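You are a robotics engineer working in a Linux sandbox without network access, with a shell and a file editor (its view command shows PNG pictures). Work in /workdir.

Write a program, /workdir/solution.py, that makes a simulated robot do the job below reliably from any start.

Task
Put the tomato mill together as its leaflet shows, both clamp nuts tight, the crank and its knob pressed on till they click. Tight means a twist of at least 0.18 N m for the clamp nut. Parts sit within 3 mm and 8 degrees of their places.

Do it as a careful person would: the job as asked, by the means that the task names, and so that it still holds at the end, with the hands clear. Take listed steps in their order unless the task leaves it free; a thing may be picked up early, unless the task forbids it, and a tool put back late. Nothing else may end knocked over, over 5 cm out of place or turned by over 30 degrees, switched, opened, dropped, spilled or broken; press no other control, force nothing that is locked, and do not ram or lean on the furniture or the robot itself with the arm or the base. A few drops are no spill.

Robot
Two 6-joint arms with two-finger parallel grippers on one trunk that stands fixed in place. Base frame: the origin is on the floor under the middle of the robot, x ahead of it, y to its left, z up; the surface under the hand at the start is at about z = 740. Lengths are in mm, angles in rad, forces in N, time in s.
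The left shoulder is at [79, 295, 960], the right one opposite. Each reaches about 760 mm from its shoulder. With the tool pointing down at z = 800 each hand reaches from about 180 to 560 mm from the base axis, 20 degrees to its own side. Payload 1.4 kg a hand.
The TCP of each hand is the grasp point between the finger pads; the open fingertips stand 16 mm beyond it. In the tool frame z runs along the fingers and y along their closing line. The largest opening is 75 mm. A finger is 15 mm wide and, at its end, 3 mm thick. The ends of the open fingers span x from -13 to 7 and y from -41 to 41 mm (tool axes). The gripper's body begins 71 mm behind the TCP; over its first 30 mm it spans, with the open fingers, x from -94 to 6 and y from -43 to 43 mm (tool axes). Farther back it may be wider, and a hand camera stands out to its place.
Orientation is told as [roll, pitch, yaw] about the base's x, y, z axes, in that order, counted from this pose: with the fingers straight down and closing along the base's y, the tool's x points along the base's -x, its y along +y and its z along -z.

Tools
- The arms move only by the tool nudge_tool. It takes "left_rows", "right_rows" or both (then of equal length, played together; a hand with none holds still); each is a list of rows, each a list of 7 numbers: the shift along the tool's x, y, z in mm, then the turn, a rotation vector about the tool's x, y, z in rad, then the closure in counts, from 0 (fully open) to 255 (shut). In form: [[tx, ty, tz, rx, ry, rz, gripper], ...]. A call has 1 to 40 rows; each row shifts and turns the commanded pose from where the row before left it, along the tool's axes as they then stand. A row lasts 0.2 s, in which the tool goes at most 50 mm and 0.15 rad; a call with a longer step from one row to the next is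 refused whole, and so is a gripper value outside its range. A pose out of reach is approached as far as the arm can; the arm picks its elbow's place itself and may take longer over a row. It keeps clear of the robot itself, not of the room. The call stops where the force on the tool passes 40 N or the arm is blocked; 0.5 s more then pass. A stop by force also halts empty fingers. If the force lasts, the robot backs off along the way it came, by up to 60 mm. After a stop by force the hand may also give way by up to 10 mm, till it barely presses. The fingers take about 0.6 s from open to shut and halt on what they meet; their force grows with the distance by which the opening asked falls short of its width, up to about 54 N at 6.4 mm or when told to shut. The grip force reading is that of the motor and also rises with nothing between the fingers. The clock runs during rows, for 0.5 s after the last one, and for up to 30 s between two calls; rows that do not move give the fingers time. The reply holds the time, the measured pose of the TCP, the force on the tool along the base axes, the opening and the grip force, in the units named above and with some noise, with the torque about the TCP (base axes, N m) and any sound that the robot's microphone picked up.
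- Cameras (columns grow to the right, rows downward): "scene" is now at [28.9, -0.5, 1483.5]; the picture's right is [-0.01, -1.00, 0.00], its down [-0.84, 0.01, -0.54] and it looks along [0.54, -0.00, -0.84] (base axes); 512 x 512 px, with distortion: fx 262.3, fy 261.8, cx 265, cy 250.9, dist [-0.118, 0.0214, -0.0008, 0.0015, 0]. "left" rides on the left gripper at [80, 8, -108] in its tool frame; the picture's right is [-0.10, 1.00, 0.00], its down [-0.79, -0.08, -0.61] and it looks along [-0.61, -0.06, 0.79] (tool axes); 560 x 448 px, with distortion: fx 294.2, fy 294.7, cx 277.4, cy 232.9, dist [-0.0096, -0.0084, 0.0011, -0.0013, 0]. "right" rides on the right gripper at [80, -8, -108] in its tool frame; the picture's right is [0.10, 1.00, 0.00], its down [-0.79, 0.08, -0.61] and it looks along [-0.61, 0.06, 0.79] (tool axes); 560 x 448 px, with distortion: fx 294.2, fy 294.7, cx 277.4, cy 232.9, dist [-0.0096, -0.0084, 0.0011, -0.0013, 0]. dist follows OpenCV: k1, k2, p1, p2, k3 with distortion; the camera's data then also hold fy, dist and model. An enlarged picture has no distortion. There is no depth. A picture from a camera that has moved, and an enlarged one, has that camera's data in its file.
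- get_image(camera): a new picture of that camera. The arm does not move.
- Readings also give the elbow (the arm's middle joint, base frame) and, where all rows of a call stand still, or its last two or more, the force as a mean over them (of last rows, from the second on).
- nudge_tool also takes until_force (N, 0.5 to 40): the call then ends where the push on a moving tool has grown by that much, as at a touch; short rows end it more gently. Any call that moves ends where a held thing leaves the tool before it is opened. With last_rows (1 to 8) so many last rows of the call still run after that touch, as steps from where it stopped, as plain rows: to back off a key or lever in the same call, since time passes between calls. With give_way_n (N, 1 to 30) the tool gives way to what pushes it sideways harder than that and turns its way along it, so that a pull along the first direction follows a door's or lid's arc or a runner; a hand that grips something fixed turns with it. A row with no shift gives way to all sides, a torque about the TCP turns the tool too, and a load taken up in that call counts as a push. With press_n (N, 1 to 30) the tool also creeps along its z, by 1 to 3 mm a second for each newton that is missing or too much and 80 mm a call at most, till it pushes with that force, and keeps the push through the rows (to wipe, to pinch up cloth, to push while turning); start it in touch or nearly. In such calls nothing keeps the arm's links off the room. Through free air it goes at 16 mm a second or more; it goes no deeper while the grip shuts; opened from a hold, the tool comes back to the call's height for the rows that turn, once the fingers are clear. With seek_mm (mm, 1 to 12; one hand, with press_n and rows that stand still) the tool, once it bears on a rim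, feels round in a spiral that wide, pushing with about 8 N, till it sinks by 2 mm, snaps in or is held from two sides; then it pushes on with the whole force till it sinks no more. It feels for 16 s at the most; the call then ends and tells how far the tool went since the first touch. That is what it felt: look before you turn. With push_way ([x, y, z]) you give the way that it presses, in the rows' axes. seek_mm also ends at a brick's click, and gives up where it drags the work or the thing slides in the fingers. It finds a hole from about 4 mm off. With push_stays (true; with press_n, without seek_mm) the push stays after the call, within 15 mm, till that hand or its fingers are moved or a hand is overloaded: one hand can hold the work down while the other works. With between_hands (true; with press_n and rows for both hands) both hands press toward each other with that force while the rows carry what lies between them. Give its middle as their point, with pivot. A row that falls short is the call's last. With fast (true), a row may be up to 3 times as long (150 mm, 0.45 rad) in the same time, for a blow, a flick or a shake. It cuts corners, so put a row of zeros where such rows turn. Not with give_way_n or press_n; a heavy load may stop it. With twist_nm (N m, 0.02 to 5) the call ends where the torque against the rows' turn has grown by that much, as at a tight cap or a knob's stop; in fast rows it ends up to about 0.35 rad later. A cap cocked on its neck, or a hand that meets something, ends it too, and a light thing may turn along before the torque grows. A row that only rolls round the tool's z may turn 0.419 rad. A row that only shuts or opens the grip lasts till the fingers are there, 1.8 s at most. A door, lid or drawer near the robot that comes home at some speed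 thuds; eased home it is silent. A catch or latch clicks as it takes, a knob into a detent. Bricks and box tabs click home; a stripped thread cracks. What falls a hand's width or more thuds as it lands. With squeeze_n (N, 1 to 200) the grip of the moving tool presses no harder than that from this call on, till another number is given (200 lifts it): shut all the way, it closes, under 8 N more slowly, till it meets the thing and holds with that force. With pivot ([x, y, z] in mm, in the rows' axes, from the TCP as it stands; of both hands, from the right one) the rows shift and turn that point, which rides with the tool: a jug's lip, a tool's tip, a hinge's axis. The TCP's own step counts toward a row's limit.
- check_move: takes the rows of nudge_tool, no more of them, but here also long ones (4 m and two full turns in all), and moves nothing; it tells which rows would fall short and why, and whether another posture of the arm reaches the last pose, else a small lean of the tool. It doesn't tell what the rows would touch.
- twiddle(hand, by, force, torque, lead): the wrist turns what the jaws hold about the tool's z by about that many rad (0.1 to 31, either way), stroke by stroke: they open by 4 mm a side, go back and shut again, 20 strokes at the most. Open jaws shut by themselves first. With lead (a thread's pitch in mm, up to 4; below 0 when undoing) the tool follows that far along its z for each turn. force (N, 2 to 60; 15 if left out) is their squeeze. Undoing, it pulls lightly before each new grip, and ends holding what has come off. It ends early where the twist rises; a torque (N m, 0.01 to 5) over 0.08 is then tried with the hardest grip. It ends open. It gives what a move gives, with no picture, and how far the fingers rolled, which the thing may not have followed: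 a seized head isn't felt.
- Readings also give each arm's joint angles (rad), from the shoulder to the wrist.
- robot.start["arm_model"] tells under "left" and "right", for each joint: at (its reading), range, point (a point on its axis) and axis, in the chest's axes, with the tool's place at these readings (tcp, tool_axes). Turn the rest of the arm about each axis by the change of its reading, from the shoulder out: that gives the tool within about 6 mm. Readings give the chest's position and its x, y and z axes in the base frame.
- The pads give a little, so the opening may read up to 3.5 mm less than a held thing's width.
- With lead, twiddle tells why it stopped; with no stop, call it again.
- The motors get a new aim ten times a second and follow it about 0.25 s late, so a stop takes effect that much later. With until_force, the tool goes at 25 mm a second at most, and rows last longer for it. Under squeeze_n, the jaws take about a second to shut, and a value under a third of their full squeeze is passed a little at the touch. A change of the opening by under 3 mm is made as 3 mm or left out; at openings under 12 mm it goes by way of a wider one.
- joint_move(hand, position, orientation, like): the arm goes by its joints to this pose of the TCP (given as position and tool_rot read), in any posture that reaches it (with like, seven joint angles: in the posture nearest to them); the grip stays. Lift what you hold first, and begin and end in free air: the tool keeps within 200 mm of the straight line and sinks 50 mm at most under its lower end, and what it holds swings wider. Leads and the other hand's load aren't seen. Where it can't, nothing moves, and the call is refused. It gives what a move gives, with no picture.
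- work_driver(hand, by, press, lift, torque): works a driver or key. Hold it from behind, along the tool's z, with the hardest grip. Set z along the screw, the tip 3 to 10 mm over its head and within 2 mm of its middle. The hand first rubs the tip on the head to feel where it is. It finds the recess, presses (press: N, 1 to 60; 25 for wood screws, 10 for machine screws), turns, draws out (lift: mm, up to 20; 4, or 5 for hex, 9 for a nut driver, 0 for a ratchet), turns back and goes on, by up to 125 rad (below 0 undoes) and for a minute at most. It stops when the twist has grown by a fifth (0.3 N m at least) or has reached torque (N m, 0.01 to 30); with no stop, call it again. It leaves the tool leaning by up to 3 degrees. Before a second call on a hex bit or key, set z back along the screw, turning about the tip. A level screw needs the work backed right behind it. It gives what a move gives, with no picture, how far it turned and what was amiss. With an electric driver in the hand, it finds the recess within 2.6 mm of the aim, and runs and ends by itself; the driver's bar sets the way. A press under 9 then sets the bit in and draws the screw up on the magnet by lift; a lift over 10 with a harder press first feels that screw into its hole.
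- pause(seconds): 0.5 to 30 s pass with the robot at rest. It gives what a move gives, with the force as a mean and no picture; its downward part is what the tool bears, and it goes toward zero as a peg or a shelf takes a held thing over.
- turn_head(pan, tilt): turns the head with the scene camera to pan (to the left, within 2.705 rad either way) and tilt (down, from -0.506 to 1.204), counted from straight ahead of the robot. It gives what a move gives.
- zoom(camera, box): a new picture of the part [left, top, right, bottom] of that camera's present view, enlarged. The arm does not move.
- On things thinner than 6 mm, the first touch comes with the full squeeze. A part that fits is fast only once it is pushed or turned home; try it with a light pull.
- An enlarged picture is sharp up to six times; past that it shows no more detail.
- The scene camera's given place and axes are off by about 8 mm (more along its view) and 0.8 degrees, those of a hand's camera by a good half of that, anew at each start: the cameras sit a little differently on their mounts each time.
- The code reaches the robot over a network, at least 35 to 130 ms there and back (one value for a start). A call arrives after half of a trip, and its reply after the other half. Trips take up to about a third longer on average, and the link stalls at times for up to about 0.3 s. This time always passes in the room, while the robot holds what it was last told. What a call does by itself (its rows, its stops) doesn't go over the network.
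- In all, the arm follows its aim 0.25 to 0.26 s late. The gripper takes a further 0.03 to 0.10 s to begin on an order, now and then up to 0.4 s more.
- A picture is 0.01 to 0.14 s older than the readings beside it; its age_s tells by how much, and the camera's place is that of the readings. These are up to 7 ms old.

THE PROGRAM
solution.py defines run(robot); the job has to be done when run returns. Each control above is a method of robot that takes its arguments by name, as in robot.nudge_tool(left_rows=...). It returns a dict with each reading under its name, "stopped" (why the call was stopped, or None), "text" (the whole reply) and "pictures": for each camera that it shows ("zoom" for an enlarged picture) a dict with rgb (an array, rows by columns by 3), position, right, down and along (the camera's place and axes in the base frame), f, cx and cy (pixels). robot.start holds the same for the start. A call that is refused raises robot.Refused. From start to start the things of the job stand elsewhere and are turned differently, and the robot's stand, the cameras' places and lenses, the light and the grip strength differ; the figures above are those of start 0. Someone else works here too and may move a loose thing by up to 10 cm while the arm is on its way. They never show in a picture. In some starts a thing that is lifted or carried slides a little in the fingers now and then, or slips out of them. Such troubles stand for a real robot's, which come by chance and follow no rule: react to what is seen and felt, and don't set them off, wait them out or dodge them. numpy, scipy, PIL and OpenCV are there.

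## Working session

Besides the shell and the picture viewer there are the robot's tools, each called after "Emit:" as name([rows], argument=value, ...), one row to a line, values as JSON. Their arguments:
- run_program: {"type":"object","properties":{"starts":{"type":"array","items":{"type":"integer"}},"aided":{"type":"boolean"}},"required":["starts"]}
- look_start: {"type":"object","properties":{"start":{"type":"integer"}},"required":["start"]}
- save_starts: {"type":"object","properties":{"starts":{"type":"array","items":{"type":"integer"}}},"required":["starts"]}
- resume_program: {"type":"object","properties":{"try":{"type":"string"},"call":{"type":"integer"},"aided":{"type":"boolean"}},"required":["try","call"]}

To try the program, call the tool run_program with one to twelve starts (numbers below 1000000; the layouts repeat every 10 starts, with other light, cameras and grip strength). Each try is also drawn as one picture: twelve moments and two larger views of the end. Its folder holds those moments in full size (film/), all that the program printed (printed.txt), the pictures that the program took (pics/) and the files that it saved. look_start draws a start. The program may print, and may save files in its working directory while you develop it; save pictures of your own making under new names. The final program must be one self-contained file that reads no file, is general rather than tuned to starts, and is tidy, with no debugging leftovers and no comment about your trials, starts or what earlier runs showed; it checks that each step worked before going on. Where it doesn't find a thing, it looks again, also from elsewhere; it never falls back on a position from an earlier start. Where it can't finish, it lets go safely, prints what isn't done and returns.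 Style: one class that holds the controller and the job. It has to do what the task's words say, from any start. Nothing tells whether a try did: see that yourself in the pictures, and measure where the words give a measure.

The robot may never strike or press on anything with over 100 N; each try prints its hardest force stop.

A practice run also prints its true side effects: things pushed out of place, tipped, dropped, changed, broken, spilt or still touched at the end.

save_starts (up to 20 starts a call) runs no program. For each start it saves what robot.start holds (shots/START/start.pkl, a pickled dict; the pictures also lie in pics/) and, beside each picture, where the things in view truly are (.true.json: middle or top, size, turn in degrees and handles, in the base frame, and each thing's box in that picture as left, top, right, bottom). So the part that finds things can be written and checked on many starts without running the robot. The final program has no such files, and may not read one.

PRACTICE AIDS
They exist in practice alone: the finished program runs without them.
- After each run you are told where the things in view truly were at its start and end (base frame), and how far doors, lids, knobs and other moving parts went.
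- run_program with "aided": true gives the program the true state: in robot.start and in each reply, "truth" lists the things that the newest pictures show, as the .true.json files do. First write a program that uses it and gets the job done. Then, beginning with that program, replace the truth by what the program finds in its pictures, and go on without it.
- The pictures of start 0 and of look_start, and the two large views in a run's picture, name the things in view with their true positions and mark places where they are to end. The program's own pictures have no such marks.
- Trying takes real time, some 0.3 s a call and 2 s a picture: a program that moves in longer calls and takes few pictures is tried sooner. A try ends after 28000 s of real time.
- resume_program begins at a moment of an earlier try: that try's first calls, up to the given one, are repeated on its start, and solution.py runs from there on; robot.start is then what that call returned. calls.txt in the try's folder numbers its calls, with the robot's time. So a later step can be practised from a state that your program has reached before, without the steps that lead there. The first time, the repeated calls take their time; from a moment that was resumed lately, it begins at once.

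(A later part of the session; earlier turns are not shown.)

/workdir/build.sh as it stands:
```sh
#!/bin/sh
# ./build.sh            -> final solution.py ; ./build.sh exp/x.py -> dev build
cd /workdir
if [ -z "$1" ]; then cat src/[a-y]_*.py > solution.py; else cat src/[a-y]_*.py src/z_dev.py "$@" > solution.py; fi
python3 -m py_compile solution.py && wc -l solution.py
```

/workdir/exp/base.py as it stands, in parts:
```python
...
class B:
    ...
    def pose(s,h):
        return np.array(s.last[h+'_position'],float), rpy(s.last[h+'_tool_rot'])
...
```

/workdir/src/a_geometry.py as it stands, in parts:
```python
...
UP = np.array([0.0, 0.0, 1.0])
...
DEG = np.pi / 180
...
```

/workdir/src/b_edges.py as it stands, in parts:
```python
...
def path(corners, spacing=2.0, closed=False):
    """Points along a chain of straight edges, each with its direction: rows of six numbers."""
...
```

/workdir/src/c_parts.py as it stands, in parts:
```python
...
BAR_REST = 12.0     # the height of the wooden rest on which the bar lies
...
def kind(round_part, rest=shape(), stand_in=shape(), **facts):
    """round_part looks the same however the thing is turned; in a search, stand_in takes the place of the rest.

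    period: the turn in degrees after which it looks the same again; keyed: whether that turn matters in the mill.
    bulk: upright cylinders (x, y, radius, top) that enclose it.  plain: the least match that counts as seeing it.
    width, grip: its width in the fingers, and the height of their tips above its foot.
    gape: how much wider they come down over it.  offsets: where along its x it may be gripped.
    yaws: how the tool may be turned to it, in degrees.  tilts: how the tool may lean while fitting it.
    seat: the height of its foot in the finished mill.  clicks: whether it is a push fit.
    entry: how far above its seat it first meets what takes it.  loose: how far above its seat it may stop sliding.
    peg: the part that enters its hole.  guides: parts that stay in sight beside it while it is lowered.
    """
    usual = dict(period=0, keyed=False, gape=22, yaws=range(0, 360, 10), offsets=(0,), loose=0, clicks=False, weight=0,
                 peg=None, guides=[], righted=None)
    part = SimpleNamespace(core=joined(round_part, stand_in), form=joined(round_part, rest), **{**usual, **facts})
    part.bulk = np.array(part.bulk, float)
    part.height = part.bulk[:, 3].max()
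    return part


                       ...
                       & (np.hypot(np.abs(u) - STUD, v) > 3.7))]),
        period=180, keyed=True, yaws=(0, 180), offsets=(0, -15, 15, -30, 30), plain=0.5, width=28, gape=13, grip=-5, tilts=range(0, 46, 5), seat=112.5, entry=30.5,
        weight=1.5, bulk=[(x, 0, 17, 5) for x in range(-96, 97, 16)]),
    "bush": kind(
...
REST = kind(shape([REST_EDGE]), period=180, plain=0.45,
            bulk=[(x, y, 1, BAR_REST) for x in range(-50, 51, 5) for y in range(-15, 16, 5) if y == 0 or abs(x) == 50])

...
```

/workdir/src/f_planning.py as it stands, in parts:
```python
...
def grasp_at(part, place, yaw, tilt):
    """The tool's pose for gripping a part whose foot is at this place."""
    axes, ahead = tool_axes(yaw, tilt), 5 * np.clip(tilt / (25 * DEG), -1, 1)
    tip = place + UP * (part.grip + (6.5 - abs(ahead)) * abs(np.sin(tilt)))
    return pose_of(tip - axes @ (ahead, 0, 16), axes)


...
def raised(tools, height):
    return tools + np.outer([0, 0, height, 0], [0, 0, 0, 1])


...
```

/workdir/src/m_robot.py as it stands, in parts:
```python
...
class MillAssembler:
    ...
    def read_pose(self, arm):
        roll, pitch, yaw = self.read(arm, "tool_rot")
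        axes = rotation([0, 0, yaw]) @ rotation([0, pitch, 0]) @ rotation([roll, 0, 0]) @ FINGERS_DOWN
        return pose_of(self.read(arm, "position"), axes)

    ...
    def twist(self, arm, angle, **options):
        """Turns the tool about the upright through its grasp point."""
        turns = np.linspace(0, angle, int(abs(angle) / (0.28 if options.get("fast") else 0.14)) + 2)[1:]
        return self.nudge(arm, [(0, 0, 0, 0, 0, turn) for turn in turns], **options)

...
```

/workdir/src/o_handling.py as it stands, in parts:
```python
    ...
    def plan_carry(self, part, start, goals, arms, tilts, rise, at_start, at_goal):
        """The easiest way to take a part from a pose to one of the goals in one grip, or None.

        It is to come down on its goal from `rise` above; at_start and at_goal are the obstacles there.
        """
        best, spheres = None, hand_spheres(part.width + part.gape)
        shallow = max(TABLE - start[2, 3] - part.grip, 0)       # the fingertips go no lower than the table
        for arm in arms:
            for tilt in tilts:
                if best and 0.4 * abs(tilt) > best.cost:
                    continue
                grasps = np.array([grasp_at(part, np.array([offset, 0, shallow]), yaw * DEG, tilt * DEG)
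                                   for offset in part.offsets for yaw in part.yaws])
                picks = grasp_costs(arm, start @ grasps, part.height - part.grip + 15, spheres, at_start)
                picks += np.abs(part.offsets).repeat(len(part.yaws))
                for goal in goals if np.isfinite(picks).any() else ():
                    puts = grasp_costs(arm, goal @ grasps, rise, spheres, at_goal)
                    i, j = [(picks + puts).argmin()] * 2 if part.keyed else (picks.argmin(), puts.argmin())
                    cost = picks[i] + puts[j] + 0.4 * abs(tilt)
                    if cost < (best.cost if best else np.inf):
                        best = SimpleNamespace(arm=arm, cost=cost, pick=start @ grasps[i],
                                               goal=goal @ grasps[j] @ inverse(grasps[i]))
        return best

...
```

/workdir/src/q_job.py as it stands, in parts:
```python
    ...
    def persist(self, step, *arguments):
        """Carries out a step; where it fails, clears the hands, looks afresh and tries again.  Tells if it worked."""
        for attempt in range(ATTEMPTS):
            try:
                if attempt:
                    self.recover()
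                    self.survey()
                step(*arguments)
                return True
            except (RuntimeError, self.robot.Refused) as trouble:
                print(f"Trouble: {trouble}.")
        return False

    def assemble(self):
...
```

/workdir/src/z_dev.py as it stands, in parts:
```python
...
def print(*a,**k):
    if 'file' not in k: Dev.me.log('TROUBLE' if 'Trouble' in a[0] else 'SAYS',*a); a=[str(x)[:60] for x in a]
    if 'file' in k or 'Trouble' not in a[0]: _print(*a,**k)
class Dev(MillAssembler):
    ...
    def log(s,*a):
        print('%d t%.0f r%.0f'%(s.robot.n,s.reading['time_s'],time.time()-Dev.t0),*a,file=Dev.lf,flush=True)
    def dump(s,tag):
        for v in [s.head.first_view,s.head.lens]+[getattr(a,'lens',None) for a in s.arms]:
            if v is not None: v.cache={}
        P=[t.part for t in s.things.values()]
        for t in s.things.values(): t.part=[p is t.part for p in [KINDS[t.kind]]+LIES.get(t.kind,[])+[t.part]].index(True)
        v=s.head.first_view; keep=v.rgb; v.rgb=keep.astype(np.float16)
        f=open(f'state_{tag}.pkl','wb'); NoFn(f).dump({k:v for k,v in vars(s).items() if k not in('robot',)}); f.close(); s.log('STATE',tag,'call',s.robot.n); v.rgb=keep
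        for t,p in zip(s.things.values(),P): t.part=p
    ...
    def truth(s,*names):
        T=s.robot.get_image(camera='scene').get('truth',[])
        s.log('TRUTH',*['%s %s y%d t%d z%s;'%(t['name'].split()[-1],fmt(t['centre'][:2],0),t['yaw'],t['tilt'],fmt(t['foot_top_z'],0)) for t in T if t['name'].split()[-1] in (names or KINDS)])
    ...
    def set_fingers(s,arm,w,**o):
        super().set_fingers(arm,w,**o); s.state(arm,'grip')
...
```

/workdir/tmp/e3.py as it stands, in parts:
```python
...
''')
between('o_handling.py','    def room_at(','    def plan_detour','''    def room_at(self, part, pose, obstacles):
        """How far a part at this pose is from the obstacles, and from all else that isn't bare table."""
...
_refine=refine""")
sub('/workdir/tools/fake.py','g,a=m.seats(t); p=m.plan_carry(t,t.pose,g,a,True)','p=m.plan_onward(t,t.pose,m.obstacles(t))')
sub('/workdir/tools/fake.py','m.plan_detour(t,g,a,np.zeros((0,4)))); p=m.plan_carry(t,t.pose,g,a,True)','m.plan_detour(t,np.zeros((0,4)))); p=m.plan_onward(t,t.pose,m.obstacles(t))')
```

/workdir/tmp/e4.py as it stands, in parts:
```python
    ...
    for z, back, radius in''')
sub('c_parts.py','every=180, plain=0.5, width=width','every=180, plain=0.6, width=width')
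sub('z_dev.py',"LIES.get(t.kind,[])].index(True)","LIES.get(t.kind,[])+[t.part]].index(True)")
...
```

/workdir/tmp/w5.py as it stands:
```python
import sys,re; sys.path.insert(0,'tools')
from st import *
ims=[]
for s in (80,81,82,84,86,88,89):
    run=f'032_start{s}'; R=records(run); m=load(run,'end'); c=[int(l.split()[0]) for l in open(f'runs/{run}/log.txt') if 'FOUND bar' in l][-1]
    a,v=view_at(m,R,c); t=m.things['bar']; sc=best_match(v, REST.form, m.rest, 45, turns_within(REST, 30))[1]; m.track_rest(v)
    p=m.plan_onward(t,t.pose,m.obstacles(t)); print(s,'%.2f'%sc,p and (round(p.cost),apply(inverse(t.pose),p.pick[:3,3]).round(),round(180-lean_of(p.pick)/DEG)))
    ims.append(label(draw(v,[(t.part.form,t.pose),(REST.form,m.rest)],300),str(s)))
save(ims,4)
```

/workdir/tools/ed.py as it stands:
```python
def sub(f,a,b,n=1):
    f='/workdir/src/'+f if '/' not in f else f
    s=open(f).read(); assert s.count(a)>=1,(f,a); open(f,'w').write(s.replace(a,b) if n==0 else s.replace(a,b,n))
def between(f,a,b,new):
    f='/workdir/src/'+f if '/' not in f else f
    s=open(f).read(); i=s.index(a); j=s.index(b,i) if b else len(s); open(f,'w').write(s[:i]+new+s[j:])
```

```bash
cd /workdir && cat src/p_fitting.py src/z_dev.py; cat exp/full.py exp/slip.py exp/cont.py
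```

```text
    # ------------------------------------------------------------ setting a part into the mill

    def over_seat(self, thing, height=0.0):
        """The tool's pose that has the held part this high above its seat."""
        return raised(self.bowl.pose @ thing.seat, height) @ inverse(thing.hold)

    def height(self, arm):
        return (self.tool(arm) @ arm.held.hold - self.bowl.pose @ arm.held.seat)[2, 3]

    def seat_view(self, arm):
        """A close view of the held part together with its seat."""
        thing = arm.held
        around = apply(self.bowl.pose @ thing.seat, ring(20, 0)[:, :3])
        return self.close_up(arm, np.vstack([self.extent(thing, self.tool(arm) @ thing.hold), around]))

    def hover(self, arm):
        """Brings the held part over its seat, and measures both in one picture."""
        thing, part = arm.held, arm.held.part
        self.travel(arm, self.over_seat(thing, part.entry + 38))
        wide = self.look(arm)
        if thing.kind == "bar":     # it hides both studs from the hand, so the head tells how the bowl is turned
            self.track_mill(self.head_view(self.extent(self.bowl, self.bowl.pose)))
        self.track_mill(wide, turn=0 if thing.kind == "bar" else 5)
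        view = self.seat_view(arm)
        if not self.check_hold(arm, view):
            raise RuntimeError(f"the {thing.kind} doesn't sit in the fingers as it should")
        mouth, into_bowl = apply(self.bowl.pose @ thing.seat, UP * part.entry), inverse(self.bowl.pose)
        if part.peg:
            fit = self.line_up(view, [self.things[part.peg]], mouth, 3, within=16)
            if fit.share > 0.45:
                thing.seat = into_bowl @ fit.change @ self.bowl.pose @ thing.seat
        for guide in (self.things[name] for name in part.guides):
            fit = self.line_up(view, [guide], mouth, 3)
            if fit.share > 0.35:
                self.note_in_bowl(guide, fit.change @ guide.pose)

    def take_aim(self, arm):
        """Corrects where the seat lies under the part, by what still shows beside it.

        For a part that keeps catching, it aims a little to another side each time.
        """
        thing, seat = arm.held, (self.bowl.pose @ arm.held.seat)[:3, 3]
        if thing.part.guides:
            fit = self.line_up(self.seat_view(arm), [self.things[name] for name in thing.part.guides], seat, 3.5)
        else:
            fit = self.line_up(self.look(arm), [other for other in self.mill() if other is not thing], seat, 3.5)
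        if fit.share > 0.3:
            aside = rotation(UP * 2.4 * thing.catches)[:, 0] * 1.5 * (thing.catches > 1)
            self.place_bowl(shifted(fit.change @ self.bowl.pose, aside))

    def sink(self, arm):
        """Lowers the part in small steps, keeping it over its seat, until it bears on something."""
        thing, part = arm.held, arm.held.part
        for _ in range(30):
            height, pressure = self.height(arm), -self.lag(arm)[2]
            if pressure > 7 or height < -6:
                return
            if thing.kind == "bush" and height < 17:
                thing.seat[:2, 3] = self.things["bar"].in_bowl[:2, 3]
            miss = step_between(self.tool(arm) @ thing.hold, self.bowl.pose @ thing.seat)
            free = height > part.entry - 0.5 or thing.kind == "bar" and height > 17
            step = np.clip(miss, -3 * FREE_LAG, 3 * FREE_LAG) * (0.6 if free else 0.4) * (1, 1, 0, 0.4, 0.4, 1)
            if height > part.entry - 3 or free and height < 22:
                step[2] = -2 if np.linalg.norm(miss[:2]) < 0.9 or not free else -0.6
            else:
                step[2] = -min(5, 9 - pressure)
            self.nudge(arm, [step])

    def stir(self, arm):
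        """Leans the part lightly on what it has caught on and pushes it round a spiral.  Tells if it has dropped."""
        thing, caught = arm.held, self.height(arm)
        base, turn = self.over_seat(thing, caught), (0.8 if thing.kind == "bar" else 4) * DEG
        down, vigour = thing.part.weight - 3, 1.4 if thing.kind in ("bar", "nut") else 1.0
        for laps in (0, 2, 4) if caught > thing.part.loose + 3 else (0,):
            self.send(arm, [self.pushing(arm, displaced(base, np.r_[0, 0, 0, 0, 0, force * turn * np.sin(1.5 * angle)]),
                                         (force * np.cos(angle), force * np.sin(angle), down))
                            for angle in (laps * 8 + np.arange(16)) * 45 * DEG for force in [0.4 + 0.04 * vigour * angle]]
                      + [self.pushing(arm, base, (0, 0, down))])
            if self.height(arm) < caught - 2:
                break
        dropped = self.height(arm) < caught - 2
        self.send(arm, [self.posture(arm, self.over_seat(thing, self.height(arm) - 3))])
        return dropped

    def lower(self, arm):
        """Works the held part down as far as it slides by itself.  Tells if that is far enough."""
        thing, before = arm.held, arm.held.catches
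        for _ in range(8):
            self.sink(arm)
            if self.height(arm) > thing.part.loose + 1.5 and self.stir(arm):
                continue
            if self.height(arm) < thing.part.loose + 3:
                return self.height(arm) > -6
            thing.catches += 1
            if thing.catches == before + 3:
                break
            self.send(arm, [self.posture(arm, self.over_seat(thing, self.height(arm) + rise)) for rise in (4, 9)])
            self.take_aim(arm)
        return False

    def set_in(self, arm):
        """Brings the held part onto its seat; where it catches, draws it out and measures anew."""
        thing = arm.held
        if thing.part.seat < 100:
            self.travel(arm, drawn_in(arm, self.over_seat(thing, 150 - thing.part.seat)))
            self.track_mill(self.look(arm))
        for _ in range(3):
            self.hover(arm)
            self.glide(arm, self.over_seat(thing, thing.part.entry + 11))
            self.glide(arm, self.over_seat(thing, thing.part.entry + 4), 6)
            self.take_aim(arm)
            if self.lower(arm):
                self.note_in_bowl(thing, self.tool(arm) @ thing.hold)
                return
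            self.lift(arm, thing.part.entry + 15 - self.height(arm))
        raise RuntimeError(f"the {thing.kind} won't go down to its seat")

    def note_in_bowl(self, thing, pose):
        thing.in_bowl = inverse(self.bowl.pose) @ pose
        self.place_bowl(self.bowl.pose)

    def inspect(self, arm, thing):
        """Makes sure that a part which has been let go shows in its seat."""
        self.note_in_bowl(thing, upright((self.bowl.pose @ thing.seat)[:3, 3], yaw_of(thing.pose)))
        self.lift(arm, 15)
        view = self.look(arm)
        self.track_mill(view)
        fit = self.spot(view, thing, 6, 9)
        if fit.share < 0.3 or np.linalg.norm(fit.pose[:2, 3] - thing.pose[:2, 3]) > (8 if thing.kind == "knob" else 3.5):
            thing.in_bowl, thing.doubtful = None, True
            raise RuntimeError(f"the {thing.kind} doesn't show in its seat")
        self.note_in_bowl(thing, fit.pose)

    # ------------------------------------------------------------ the clamp nuts

    def steady_bowl(self, arm):
        """Holds the bowl by the tab on this arm's side."""
        grasp = self.bowl.pose @ tab_grasp(-arm.side, 35 * DEG)
        self.set_fingers(arm, 50)
        self.travel(arm, grasp @ pose_of((0, 0, -45)))
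        self.glide(arm, grasp)
        self.settle(arm, grasp)
        self.set_fingers(arm, 0, squeeze_n=25)
        if not self.grips(arm, self.bowl):
            raise RuntimeError("the fingers missed the bowl's tab")

    def release_bowl(self, arm):
        self.ease_off(arm)
        self.set_fingers(arm, 50, squeeze_n=200)
        self.glide(arm, self.tool(arm) @ pose_of((0, 0, -45)))

    def roll(self, arm):
        """How far the tool is turned from facing straight out from the shoulder."""
        tool = self.tool(arm)
        away = tool[:3, 3] - arm.chain.points[0]
        return wrapped(yaw_of(tool) + np.pi - np.arctan2(away[1], away[0]))

    def screw_down(self, arm, nut):
        """Turns the gripped nut down its stud, stroke by stroke, until two strokes in a row end at the full twist."""
        self.nudge(arm, [(0, 0, -3 - self.lag(arm)[2], 0, 0, 0)])
        self.steady_bowl(self.other(arm))
        stops = 0
        for _ in range(20):
            before = self.roll(arm)
            stops = 0 if self.twist(arm, -STROKE - before, twist_nm=NUT_TWIST, fast=3 < nut.turned < 28) else stops + 1
            nut.turned += before - self.roll(arm)
            gap = max(nut.part.loose - PITCH * nut.turned / (2 * np.pi), 0)
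            self.ease_off(arm)
            if stops >= 2 and gap < 1.5:
                self.release_bowl(self.other(arm))
                return
            self.set_fingers(arm, 42)
            back = STROKE - self.roll(arm)
            self.twist(arm, min(back, 45 * DEG) if stops else back, fast=True)
            self.trim_aim(arm)
            place = apply(self.bowl.pose @ nut.seat, UP * (gap + 1.5))
            self.settle(arm, grasp_at(nut.part, place, yaw_of(self.tool(arm)) + np.pi, 0), 1.5, 2)
            self.set_fingers(arm, 0)
            if not self.grips(arm, nut):
                raise RuntimeError("the fingers missed the nut")
        raise RuntimeError("the nut doesn't come tight")

    # ------------------------------------------------------------ the push fits

    def press_home(self, arm, thing):
        """Pushes straight down, harder and harder, until the part clicks."""
        start, trim, heard = self.tool(arm), np.zeros(3), False
        way = -UP - 0.08 * self.bowl.pose[:3, :2] @ thing.seat[:2, 3] / CRANK_ARM     # to between the bowl's legs
        for force in (6, 10, 13, 16, 19, 22, 25, 28, 28):
            self.send(arm, [self.pushing(arm, pose_of(self.tool(arm)[:3, 3], start[:3, :3]), force * way + trim)] * 3)
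            if heard:
                break
            heard = any(word in str(self.reading.get("heard")) for word in ("snap", "click"))
            thing.clicked |= heard
            trim += 0.3 * (force * way + self.read(arm, "mean force"))
        self.ease_off(arm)
        if not thing.clicked:
            raise RuntimeError(f"the {thing.kind} doesn't click home")

import pickle, time, sys
np.set_printoptions(precision=2, suppress=True, linewidth=220)
class Recorder:
    def __init__(s, robot):
        s.r=robot; s.start=robot.start; s.Refused=robot.Refused; s.f=open('rec.pkl','wb'); s.n=0; s.put('start',{},robot.start)
    def put(s,name,kw,rep):
        rep=dict(rep); rep['pictures']={k:dict(v,rgb=cv2.imencode('.png',np.asarray(v['rgb']),[cv2.IMWRITE_PNG_COMPRESSION,1])[1]) for k,v in rep.get('pictures',{}).items()}
        pickle.dump((name,kw,rep),s.f); s.f.flush()
    def __getattr__(s,name):
        def call(**kw):
            rep=getattr(s.r,name)(**kw); s.n+=1; s.put(name,kw,rep); s.last=rep; return rep
        return call
class NoFn(pickle.Pickler):
    def reducer_override(s,o): return (int,()) if getattr(o,'__name__','')=='<lambda>' else NotImplemented
D6=np.array([1,1,1,57.3,57.3,57.3])
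def fmt(v,p=1): return '['+' '.join('%.*f'%(p,x) for x in np.ravel(v))+']'
def ps(T): return 'None' if T is None else fmt(T[:3,3])+' y%.1f l%.1f'%(yaw_of(T)/DEG,lean_of(T)/DEG)
_print=print
def print(*a,**k):
    if 'file' not in k: Dev.me.log('TROUBLE' if 'Trouble' in a[0] else 'SAYS',*a); a=[str(x)[:60] for x in a]
    if 'file' in k or 'Trouble' not in a[0]: _print(*a,**k)
class Dev(MillAssembler):
    def __init__(s,robot):
        s.attach(robot); super().__init__(s.robot)
    def attach(s,robot):
        s.robot=Recorder(robot); Dev.lf=open('log.txt','w'); Dev.ff=open('fits.pkl','wb'); Dev.me=s; Dev.t0=time.time()
    def log(s,*a):
        print('%d t%.0f r%.0f'%(s.robot.n,s.reading['time_s'],time.time()-Dev.t0),*a,file=Dev.lf,flush=True)
    def dump(s,tag):
        for v in [s.head.first_view,s.head.lens]+[getattr(a,'lens',None) for a in s.arms]:
            if v is not None: v.cache={}
        P=[t.part for t in s.things.values()]
        for t in s.things.values(): t.part=[p is t.part for p in [KINDS[t.kind]]+LIES.get(t.kind,[])+[t.part]].index(True)
        v=s.head.first_view; keep=v.rgb; v.rgb=keep.astype(np.float16)
        f=open(f'state_{tag}.pkl','wb'); NoFn(f).dump({k:v for k,v in vars(s).items() if k not in('robot',)}); f.close(); s.log('STATE',tag,'call',s.robot.n); v.rgb=keep
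        for t,p in zip(s.things.values(),P): t.part=p
    @classmethod
    def load(c,robot,run,tag):
        s=c.__new__(c); s.attach(robot); vars(s).update(pickle.load(open(f'/workdir/runs/{run}/state_{tag}.pkl','rb')))
        for t in s.things.values(): t.part=([KINDS[t.kind]]+LIES.get(t.kind,[]))[t.part or 0]; vars(t).setdefault('doubtful',vars(t).get('dropped',False)); vars(t).setdefault('catches',0)
        vars(s).setdefault('rest',None if len(vars(s).get('blocks',[]))<9 else upright((*s.blocks[4,:2],TABLE),np.arctan2(*(s.blocks[8]-s.blocks[0])[1::-1]))); s.head.first_view.rgb=s.head.first_view.rgb.astype(np.float32); return s
    def truth(s,*names):
        T=s.robot.get_image(camera='scene').get('truth',[])
        s.log('TRUTH',*['%s %s y%d t%d z%s;'%(t['name'].split()[-1],fmt(t['centre'][:2],0),t['yaw'],t['tilt'],fmt(t['foot_top_z'],0)) for t in T if t['name'].split()[-1] in (names or KINDS)])
    def state(s,arm,tag=''):
        T=s.tool(arm); A=s.tool(arm,arm.aim); r=s.reading
        extra={k:v for k,v in r.items() if not k.startswith(('left','right','chest','head')) and k not in('text','time_s','pictures','truth','arm_model') and v}
        s.log(' ',tag,arm.name[0],ps(T@pose_of(axes=FINGERS_DOWN)),'lag',fmt(step_between(T,A)*D6),'F',fmt(s.read(arm,'ft_force')),'M',fmt(s.read(arm,'moment'),2),'Fm',fmt(r.get(arm.name+'_mean force',[])),'w',s.width(arm),extra or '')
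    def send(s,arm,postures,**o):
        try: return super().send(arm,postures,**o)
        finally: s.state(arm,'mv%d'%len(postures))
    def set_fingers(s,arm,w,**o):
        super().set_fingers(arm,w,**o); s.state(arm,'grip')
    def look(s,arm,box=None):
        v=super().look(arm,box); v.call=s.robot.n; return v
    def survey(s,*a,**k):
        super().survey(*a,**k); s.log('SURVEY',*[f'{t.name} {ps(t.pose)};' for t in s.things.values()],'fresh',*[fmt(p[:2],0) for p in s.head.fresh])
    def identify(s,view,area,things,however=False):
        Dev.mute=True; super().identify(view,area,things,however); Dev.mute=False
        if however:
            t=things[0]; s.log('FOUND',t.name,fmt(area,0),ps(t.pose),'lie %.0f'%(lean_of(t.part.form.lie)/DEG),sorted(Dev.found,reverse=True)[:5])
            if t.pose is not None: refine(view,t.part.form,t.pose,[.01]*3+[0]*3)
        Dev.found.clear()
    mute=False; found=[]
    def learn(s,arm,view,*a):
        r=super().learn(arm,view,*a); x=s.sightings[-1] if r else None
        s.log('  learn',r and (len(x.pixels),round(x.miss,2),fmt(x.play*D6,2))); return r
    def pick(s,thing,plan):
        s.log('PICK',thing.name,plan.arm.name,ps(thing.pose),'tool',ps(plan.pick@pose_of(axes=FINGERS_DOWN)),'goal',ps(plan.goal),'cost %.1f'%plan.cost); return super().pick(thing,plan)
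    def take_aim(s,arm):
        b=s.bowl.pose; super().take_aim(arm); s.log('  AIM change',fmt((s.bowl.pose-b)[:2,3],2),'height %.1f'%s.height(arm))
    def miss(s,arm):
        t=arm.held; return 'miss '+fmt(step_between(s.tool(arm)@t.hold,s.bowl.pose@t.seat)*D6)
    def sink(s,arm):
        super().sink(arm); s.log('  SUNK',arm.held.name,'height %.1f'%s.height(arm),s.miss(arm))
    def stir(s,arm):
        n=s.robot.n; r=super().stir(arm); s.log('  STIR',s.robot.n-n-1,r,'height %.1f'%s.height(arm)); return r
    def inspect(s,arm,t):
        super().inspect(arm,t)
        s.log('IN BOWL',t.name,ps(t.in_bowl),'seat',ps(t.seat),'turned %.1f'%t.turned)
    def head_view(s,p):
        v=super().head_view(p); v.call=s.robot.n; v.tool=None; return v
    def pull_bowl(s,g):
        s.log('PULL from',ps(s.bowl.pose)); super().pull_bowl(g); s.log('PULL to',ps(s.bowl.pose))
    def recover(s):
        s.truth(); s.dump('rec%d'%s.robot.n); super().recover()
    def fit(s,t):
        super().fit(t); s.truth('bowl',t.kind); s.dump(t.name.replace(' ',''))
    def check_hold(s,arm,view,*a,**k):
        h=arm.held.hold; r=super().check_hold(arm,view,*a,**k); s.log('  hold change',fmt(step_between(h,arm.held.hold)*D6,2)); return r
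_find=find
def find(view,name,part,area,height=TABLE):
    r=list(_find(view,name,part,area,height))
    if r: Dev.found.append((round(float(max(s for s,_ in r)),2),round(lean_of(part.form.lie)/DEG+height-TABLE)))
    return r
_refine=refine
def refine(view,form,pose,spread,covers=(),slack=1.0):
    r=_refine(view,form,pose,spread,covers,slack)
    name=next((k for k,p in KINDS.items() if p.form is form),None) or sys._getframe(2).f_code.co_name
    if not Dev.mute and hasattr(view,'call') and sys._getframe(1).f_code.co_name!='true_mount':
        px=project(view,outline(form,r.pose,view.pose[:3,3],covers)[0])
        pickle.dump(dict(call=view.call,name=name,px=px,pose=r.pose,cam=view.pose,share=r.share,by=sys._getframe(1).f_code.co_name,tool=view.tool,things={t.name:t.pose for t in Dev.me.things.values()}),Dev.ff); Dev.ff.flush()
        Dev.me.log('  fit',name,ps(r.pose),'share %.2f n%d'%(r.share,r.count))
    return r
def run(robot):
    import traceback
    m=Dev(robot)
    try: m.assemble()
    except Exception: m.log(traceback.format_exc()); print('EXC',traceback.format_exc()[-150:])
    m.truth(); m.dump('end')
import traceback
ATTEMPTS=5
class Slip(Dev):
    todo={'disc':1,'paddle':1,'bar':2,'crank':2}
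    def pick(s,t,plan):
        super().pick(t,plan); arm=plan.arm; rng=Slip.rng
        if Slip.todo.get(t.kind) and t.part.righted is None and np.linalg.norm(s.bowl.pose[:2,3]-(400,0))<30:
            Slip.todo[t.kind]-=1; T=s.tool(arm); k=(25 if t.kind=='crank' else 5)*DEG
            s.travel(arm,drawn_in(arm,displaced(T,np.r_[rng.uniform(-18,18,2),rng.uniform(30,80),rng.uniform(-k,k,3)])))
            s.set_fingers(arm,60); s.set_fingers(arm,0); raise RuntimeError('the held thing left the tool')
    def fit(s,t):
        if t.kind in('nut','knob'): t.done=True
        else: super().fit(t)
def run(robot):
    m=Slip(robot); Slip.rng=np.random.default_rng(int(robot.start['left_position'][0]*10))
    try: m.assemble()
    except Exception: m.log(traceback.format_exc()); print('EXC',traceback.format_exc()[-90:])
    m.truth(); m.dump('end')
import traceback
def cont(robot,run,tag,cls=Dev):
    m=cls.load(robot,run,tag)
    try:
        m.recover(); m.survey(); cls.get_ready=lambda s:None; m.assemble()
    except Exception: m.log(traceback.format_exc()); print('EXC',traceback.format_exc()[-150:])
    m.truth(); m.dump('end')
```

```bash
cd /workdir && cat tools/st.py tools/fake.py tools/ed.py && time python3 tmp/w5.py
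```

```text
from dv import *
def load(run,tag):
    m=MillAssembler.__new__(MillAssembler); vars(m).update(pickle.load(open(f'/workdir/runs/{run}/state_{tag}.pkl','rb')))
    for t in m.things.values(): t.part=([KINDS[t.kind]]+LIES.get(t.kind,[]))[t.part or 0]; vars(t).setdefault('doubtful',vars(t).get('dropped',False))
    vars(m).setdefault('rest',None if len(vars(m).get('blocks',[]))<9 else upright((*m.blocks[4,:2],TABLE),np.arctan2(*(m.blocks[8]-m.blocks[0])[1::-1]))); m.head.first_view.rgb=m.head.first_view.rgb.astype(np.float32); return m
def view_at(m,R,c):
    r=R[c]; arm=m.arms[HANDS.index(r[1]['camera'])]; m.reading=next(R[k][2] for k in range(c,-1,-1) if R[k][0] in('nudge_tool','start')); m.picture=lambda *a:pic(r[2]); return arm,m.look(arm)
def resurvey(m,R,last=None):
    last=last or [i for i,r in enumerate(R) if r[0]=='zoom' and r[1]['camera']=='scene'][-1]
    it=iter(range(last-5,last+1)); m.picture=lambda *a:pic(R[next(it)][2]); m.park=lambda a:None; m.survey()
# offline smoke test: ideal robot for planning only
import sys; sys.path.insert(0,'tools')
from dv import *
def planner(s):
    st=pickle.load(open(f'/workdir/shots/{s}/start.pkl','rb')); m=MillAssembler(SimpleNamespace(start=st))
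    T=truth_poses(json.load(open(f'/workdir/shots/{s}/pics/000_scene.true.json'))['things'])
    if s%10==9 and len(T)<9: T.append(('nut',upright((624,254,740))))
    for n,p in T: next(t for t in m.things.values() if t.kind==n and t.pose is None).pose=p
    b=np.zeros((570,900),np.uint8); b[35:,int(m.things['bar'].pose[1,3]-40+470):]=1; b[230:,int(m.bowl.pose[1,3]+280+470):]=0
    m.head.bare=cv2.distanceTransform(b,cv2.DIST_L2,3)
    m.rest=raised(m.things["bar"].pose,-12)
    return m
def desc(t,p): return '%s %s t%d (%d,%d)>(%d,%d) c%d'%(t.name,p.arm.name[0],round(180-lean_of(p.pick)/DEG),*t.pose[:2,3],*p.goal[:2,3],p.cost)
if __name__=='__main__':
  for s in map(int,sys.argv[1:]):
    m=planner(s); t0=time.time(); o=[]
    def pick(t,p): o.append(desc(t,p)); t.pose=p.goal; return False
    def pull(goal):
        a,g,t=m.plan_pull(goal); o.append('PULL %s t%d %d/%d'%(a.name[0],round(180-lean_of(g)/DEG),len(t),len(m.bowl_track(goal))-1)); m.place_bowl(t[-1])
    m.pick=pick; m.put_down=m.survey=lambda *a:None; m.pull_bowl=pull; m.bring_bowl(); o.append('|')
    for t in list(m.things.values())[1:]:
        p=m.plan_onward(t,t.pose,m.obstacles(t))
        if not p:
            try: pick(t,m.plan_detour(t,np.zeros((0,4)))); p=m.plan_onward(t,t.pose,m.obstacles(t))
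            except RuntimeError as e: o.append('FAIL '+t.name); continue
        o.append('%s:%s%d c%d'%(t.name,p.arm.name[0],round(180-lean_of(p.pick)/DEG),p.cost)); t.pose=p.goal
    print(s,'%.0fs'%(time.time()-t0),'; '.join(o))
def sub(f,a,b,n=1):
    f='/workdir/src/'+f if '/' not in f else f
    s=open(f).read(); assert s.count(a)>=1,(f,a); open(f,'w').write(s.replace(a,b) if n==0 else s.replace(a,b,n))
def between(f,a,b,new):
    f='/workdir/src/'+f if '/' not in f else f
    s=open(f).read(); i=s.index(a); j=s.index(b,i) if b else len(s); open(f,'w').write(s[:i]+new+s[j:])
80 0.67 (20, array([-2., -0., 17.]), 20)
81 0.62 (36, array([14., -0., 17.]), 15)
82 0.71 (22, array([-1.,  0., 17.]), 15)
84 0.79 (15, array([-4.,  0., 17.]), 30)
86 0.69 (9, array([ 1.,  0., 17.]), 15)
88 0.76 (22, array([ 1., -0., 17.]), 15)
89 0.42 None
real	0m3.390s
user	0m5.714s
sys	0m0.299s
```

View /workdir/tmp/a.png

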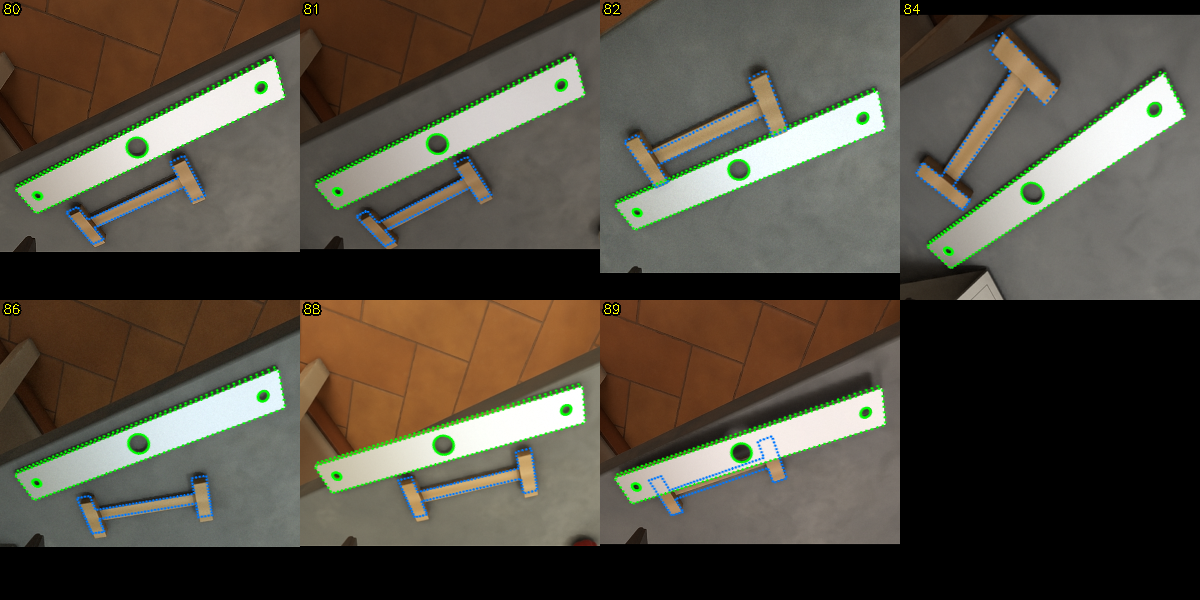

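```bash
cd /workdir && cp -r src tmp/src_032 && python3 - <<'E'
import sys; sys.path.insert(0,'tools')
from ed import *
sub('c_parts.py',"offsets=(0,), loose=0","offsets=[(0, 0, 0)], loose=0")
sub('c_parts.py',"""        period=180, keyed=True, yaws=(0, 180), offsets=(0, -15, 15, -30, 30), plain=0.5, width=28, gape=13, grip=-5, tilts=range(0, 46, 5), seat=112.5, entry=30.5,
        weight=1.5, bulk=[(x, 0, 17, 5) for x in range(-96, 97, 16)]),""","""        period=180, keyed=True, plain=0.5, width=28, gape=13, grip=-5, yaws=(0, 180), tilts=range(0, 46, 5),
        offsets=[(x, 0, 0) for x in (0, -15, 15, -30, 30)] + [(0, 0, 5)], seat=112.5, entry=30.5, weight=1.5,
        bulk=[(x, 0, 17, 5) for x in range(-96, 97, 16)]),""")
sub('c_parts.py',"offsets: where along its x it may be gripped.","offsets: how far from its usual place the grip may be.")
sub('c_parts.py',"bulk=[(x, y, 1, BAR_REST) for x in range(-50, 51, 5) for y in range(-15, 16, 5) if y == 0 or abs(x) == 50])","bulk=[(x, y, 1, 6) for x in range(-50, 51, 5) for y in range(-15, 16, 5) if y == 0 or abs(x) == 50])")
sub('o_handling.py',"grasp_at(part, np.array([offset, 0, shallow]), yaw * DEG, tilt * DEG)","grasp_at(part, offset + shallow * UP, yaw * DEG, tilt * DEG)")
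sub('o_handling.py',"picks += np.abs(part.offsets).repeat(len(part.yaws))","picks += (np.abs(part.offsets) @ (1, 0, 6)).repeat(len(part.yaws))")
E
./build.sh exp/full.py; python3 tmp/w5.py; python3 tools/fake.py 0 2 3 4 5 6 7 8 9
```

```text
2008 solution.py
80 0.67 (19, array([-2., -0., 17.]), 20)
81 0.62 (24, array([-1., -0., 17.]), 15)
82 0.71 (21, array([-1.,  0., 17.]), 15)
84 0.79 (15, array([-4.,  0., 17.]), 30)
86 0.69 (9, array([ 1.,  0., 17.]), 15)
88 0.76 (20, array([ 1., -0., 17.]), 15)
89 0.42 (52, array([ 1.,  0., 17.]), 15)
0 3s nut 1 l t0 (367,111)>(340,360) c1; bush r t0 (421,-44)>(320,-180) c5; disc r t10 (446,-146)>(520,-160) c4; PULL l t15 33/33; |; disc:r15 c6; paddle:r45 c19; bar:r10 c8; bush:r15 c6; nut 1:l0 c12; nut 2:l0 c15; crank:l0 c17; knob:l10 c4
2 4s nut 1 r t0 (309,-75)>(300,-200) c0; bush l t5 (378,-44)>(300,160) c2; PULL r t10 19/34; PULL l t10 15/15; |; disc:r15 c6; paddle:r25 c10; bar:r10 c8; bush:l15 c6; nut 1:r0 c12; nut 2:l0 c19; crank l t25 (593,147)>(340,340) c13; crank:l15 c8; knob:l10 c4
3 6s disc l t15 (356,-114)>(320,300) c6; bush l t0 (392,41)>(300,160) c2; nut 1 r t5 (420,-17)>(280,-180) c8; PULL l t30 32/32; |; disc:l15 c6; paddle:r40 c16; bar:r10 c8; bush:l15 c6; nut 1:r0 c12; nut 2:l0 c12; crank:l15 c9; knob:l10 c4
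4 1s nut 2 l t0 (329,-12)>(300,200) c1; bush l t0 (362,132)>(340,280) c0; PULL l t15 33/33; |; disc:r15 c6; paddle:r20 c9; bar:r25 c15; bush:l15 c6; nut 1:r0 c18; nut 2:l0 c12; crank:l15 c14; knob:l10 c4
5 3s nut 1 r t30 (426,-23)>(360,-220) c12; PULL l t20 32/32; |; disc:r15 c6; paddle:r40 c17; bar:r10 c8; bush:l15 c6; nut 1:r0 c12; nut 2:l0 c21; crank:l15 c21; knob:l10 c4
6 3s knob l t0 (361,38)>(340,260) c0; bush r t0 (374,-96)>(440,-220) c3; PULL l t35 32/32; |; disc:r15 c6; paddle:r20 c8; bar:r10 c9; bush:r15 c6; nut 1:l0 c12; nut 2:l0 c14; crank:l15 c13; knob:l10 c4
7 3s bush l t0 (330,104)>(300,180) c1; disc r t0 (460,-149)>(320,-200) c0; PULL l t10 32/32; |; disc:r15 c6; paddle:r30 c14; bar:r10 c8; bush:l15 c6; nut 1 l t30 (645,276)>(340,380) c13; nut 1:l0 c12; nut 2:l0 c28; crank:l15 c13; knob:l10 c4
8 4s nut 1 l t0 (349,98)>(340,200) c0; bush l t0 (367,46)>(340,300) c4; nut 2 r t0 (382,-113)>(420,-200) c4; PULL l t15 29/29; |; disc:r15 c6; paddle:r40 c16; bar:r10 c8; bush:l15 c6; nut 1:l0 c12; nut 2:r0 c12; crank:l15 c19; knob:r10 c11
9 3s disc r t0 (343,-8)>(320,-220) c0; PULL l t20 32/32; |; disc:r15 c6; paddle:r10 c4; bar:r10 c8; bush:l15 c19; nut 1 l t0 (339,222)>(340,260) c0; nut 1:l0 c12; nut 2 l t25 (624,254)>(340,260) c11; nut 2:l0 c12; crank:l0 c16; knob r t30 (622,-160)>(420,-220) c12; knob:r10 c4
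```

```bash
cd /workdir && cat tools/slips tools/t; tools/slips 2>&1 | tail -40
```

```text
#!/usr/bin/env python3
import glob,re
for f in sorted(glob.glob('/workdir/runs/*/log.txt')):
    L=open(f).readlines(); pick=None
    for i,l in enumerate(L):
        w=l.split()
        if len(w)>4 and w[3]=='PICK': pick=w[4]
        if len(w)>4 and w[3]=='grip': tg=w[1]
        if 'left the tool' in l and w[3].startswith('mv'): print(f.split('/')[-2],pick,'grip',tg,'slip',w[1],w[3],re.search(r'row \d+',l).group(0),' '.join(w[5:8]))
#!/usr/bin/env python3
# tools/t RUN : very compact summary
import sys,glob,re
for d in sorted(glob.glob(f'/workdir/runs/{sys.argv[1]}*')):
    o=[]
    for l in open(d+'/log.txt'):
        w=l.split()
        if len(w)<4: continue
        if w[3]=='PICK': o.append('| %s %s%s'%(w[0],w[4],re.search(r' (l)eft| (r)ight',l).group(0)[1].upper()))
        elif w[3]=='SUNK': o.append('%.0f'%float(re.search(r'height (\S+)',l).group(1)))
        elif w[3]=='STIR': o.append('s'+w[4]+('+' if w[5]=='True' else '-'))
        elif w[3]=='PULL' and w[4]=='from': o.append('| %s PULL'%w[0])
        elif w[3]=='IN': o.append('ok'+(' %s'%w[-1] if float(w[-1])>1 else ''))
        elif w[3]=='TROUBLE': o.append('!!%s %s!!'%(w[0],'SLIP' if 'left the tool' in l else ' '.join(w[5:])[:50]))
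        elif 'torque grew' in l: o.append('T')
        elif "'heard'" in l and 'left the tool' not in l: o.append(re.search(r"'heard': '([^']*)",l).group(1))
        elif w[3]=='STATE' and w[4]=='end': o.append('END %s %s'%(w[1],w[2]))
    print(d.split('/')[-1],' '.join(o))
023_start34 crank grip t810 slip t814 mv19 row 7 [514.9 174.1 895.0]
027_start40 disc grip t189 slip t196 mv29 row 27 [341.5 379.6 801.6]
027_start40 crank grip t509 slip t512 mv22 row 6 [308.5 260.4 904.2]
027_start42 paddle grip t311 slip t314 mv19 row 5 [579.1 -287.4 964.5]
027_start49 bar grip t270 slip t273 mv18 row 5 [496.1 -261.6 865.6]
028_start53 bar grip t236 slip t239 mv4 row 4 [452.1 -237.7 877.0]
030_start79 crank grip t788 slip t792 mv28 row 5 [429.9 219.7 926.9]
032_start73 crank grip t659 slip t663 mv5 row 3 [547.9 243.2 862.3]
032_start81 disc grip t323 slip t326 mv19 row 1 [361.7 -328.0 816.4]
032_start85 disc grip t215 slip t218 mv26 row 1 [489.1 -142.8 811.6]
032_start85 disc grip t275 slip t279 mv33 row 5 [477.1 -123.2 923.6]
032_start85 disc grip t330 slip t335 mv27 row 6 [487.5 -85.9 934.4]
032_start85 disc grip t388 slip t390 mv6 row 6 [470.2 -127.6 799.2]
032_start89 bar grip t403 slip t404 mv6 row 6 [475.0 -331.7 804.1]
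```

```bash
cd /workdir && python3 - <<'E'
import sys; sys.path.insert(0,'tools')
from ed import *
sub('q_job.py',"except (RuntimeError, self.robot.Refused) as trouble:","except Exception as trouble:")
E
cat > exp/slip.py <<'E'
import traceback
class Slip(Dev):
    todo={'bar':2,'crank':2,'knob':1,'bush':1}
    armed=False
    def pick(s,t,plan):
        super().pick(t,plan)
        if Slip.todo.get(t.kind) and t.part.righted is None and np.linalg.norm(s.bowl.pose[:2,3]-(400,0))<30:
            Slip.todo[t.kind]-=1; Slip.armed=True
    def send(s,arm,postures,**o):
        if not (Slip.armed and arm.held): return super().send(arm,postures,**o)
        Slip.armed=False; k=int(Slip.rng.integers(1,max(2,min(8,len(postures)//2)))); real=s.robot.nudge_tool; key=arm.name+'_rows'; w=arm.held.part.width
        def cut(**kw):
            rows=kw[key][:k+2]
            for r in rows[k-1:]: r[6]=int(255*(1-(w+6)/75))
            return real(**{key:rows})
        s.robot.nudge_tool=cut
        try: super().send(arm,postures[:30],**o)
        finally: del s.robot.nudge_tool
        arm.aim=s.read_pose(arm); s.set_fingers(arm,0); raise RuntimeError('the held thing left the tool')
    def screw_down(s,arm,nut): pass
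    def inspect(s,arm,t):
        if t.kind!='nut': super().inspect(arm,t)
def run(robot):
    m=Slip(robot); Slip.rng=np.random.default_rng(int(robot.start['left_position'][0]*10))
    try: m.assemble()
    except Exception: m.log(traceback.format_exc()); print('EXC',traceback.format_exc()[-90:])
    m.truth(); m.dump('end')
E
cat exp/quick.py; python3 - <<'E'
import sys; sys.path.insert(0,'/workdir/tools')
from ed import *
sub('z_dev.py',"    if 'file' not in k: Dev.me.log(","    if 'file' not in k and sys.exc_info()[0] not in (None,RuntimeError): import traceback; Dev.me.log('EXC',traceback.format_exc())\n    if 'file' not in k: Dev.me.log(")
E
./build.sh exp/slip.py
```

```text
class Quick(Dev):
    def screw_down(s,arm,nut):
        nut.turned=max(nut.turned,0.1); s.twist(arm,-1.0); nut.seat=raised(nut.seat,6)
def run(robot):
    import traceback
    m=Quick(robot)
    try: m.assemble()
    except Exception: m.log(traceback.format_exc()); print('EXC',traceback.format_exc()[-90:])
    m.truth(); m.dump('end')
2030 solution.py
```

```bash
cd /workdir && python3 - <<'E'
import sys; sys.path.insert(0,'/workdir/tools')
from ed import *
between('exp/slip.py',"    def screw_down","def run","""    def screw_down(s,arm,nut):
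        nut.turned=max(nut.turned,0.1); s.twist(arm,-1.0); nut.seat=raised(nut.seat,6)
""")
E
./build.sh exp/slip.py
```

```text
2029 solution.py
```

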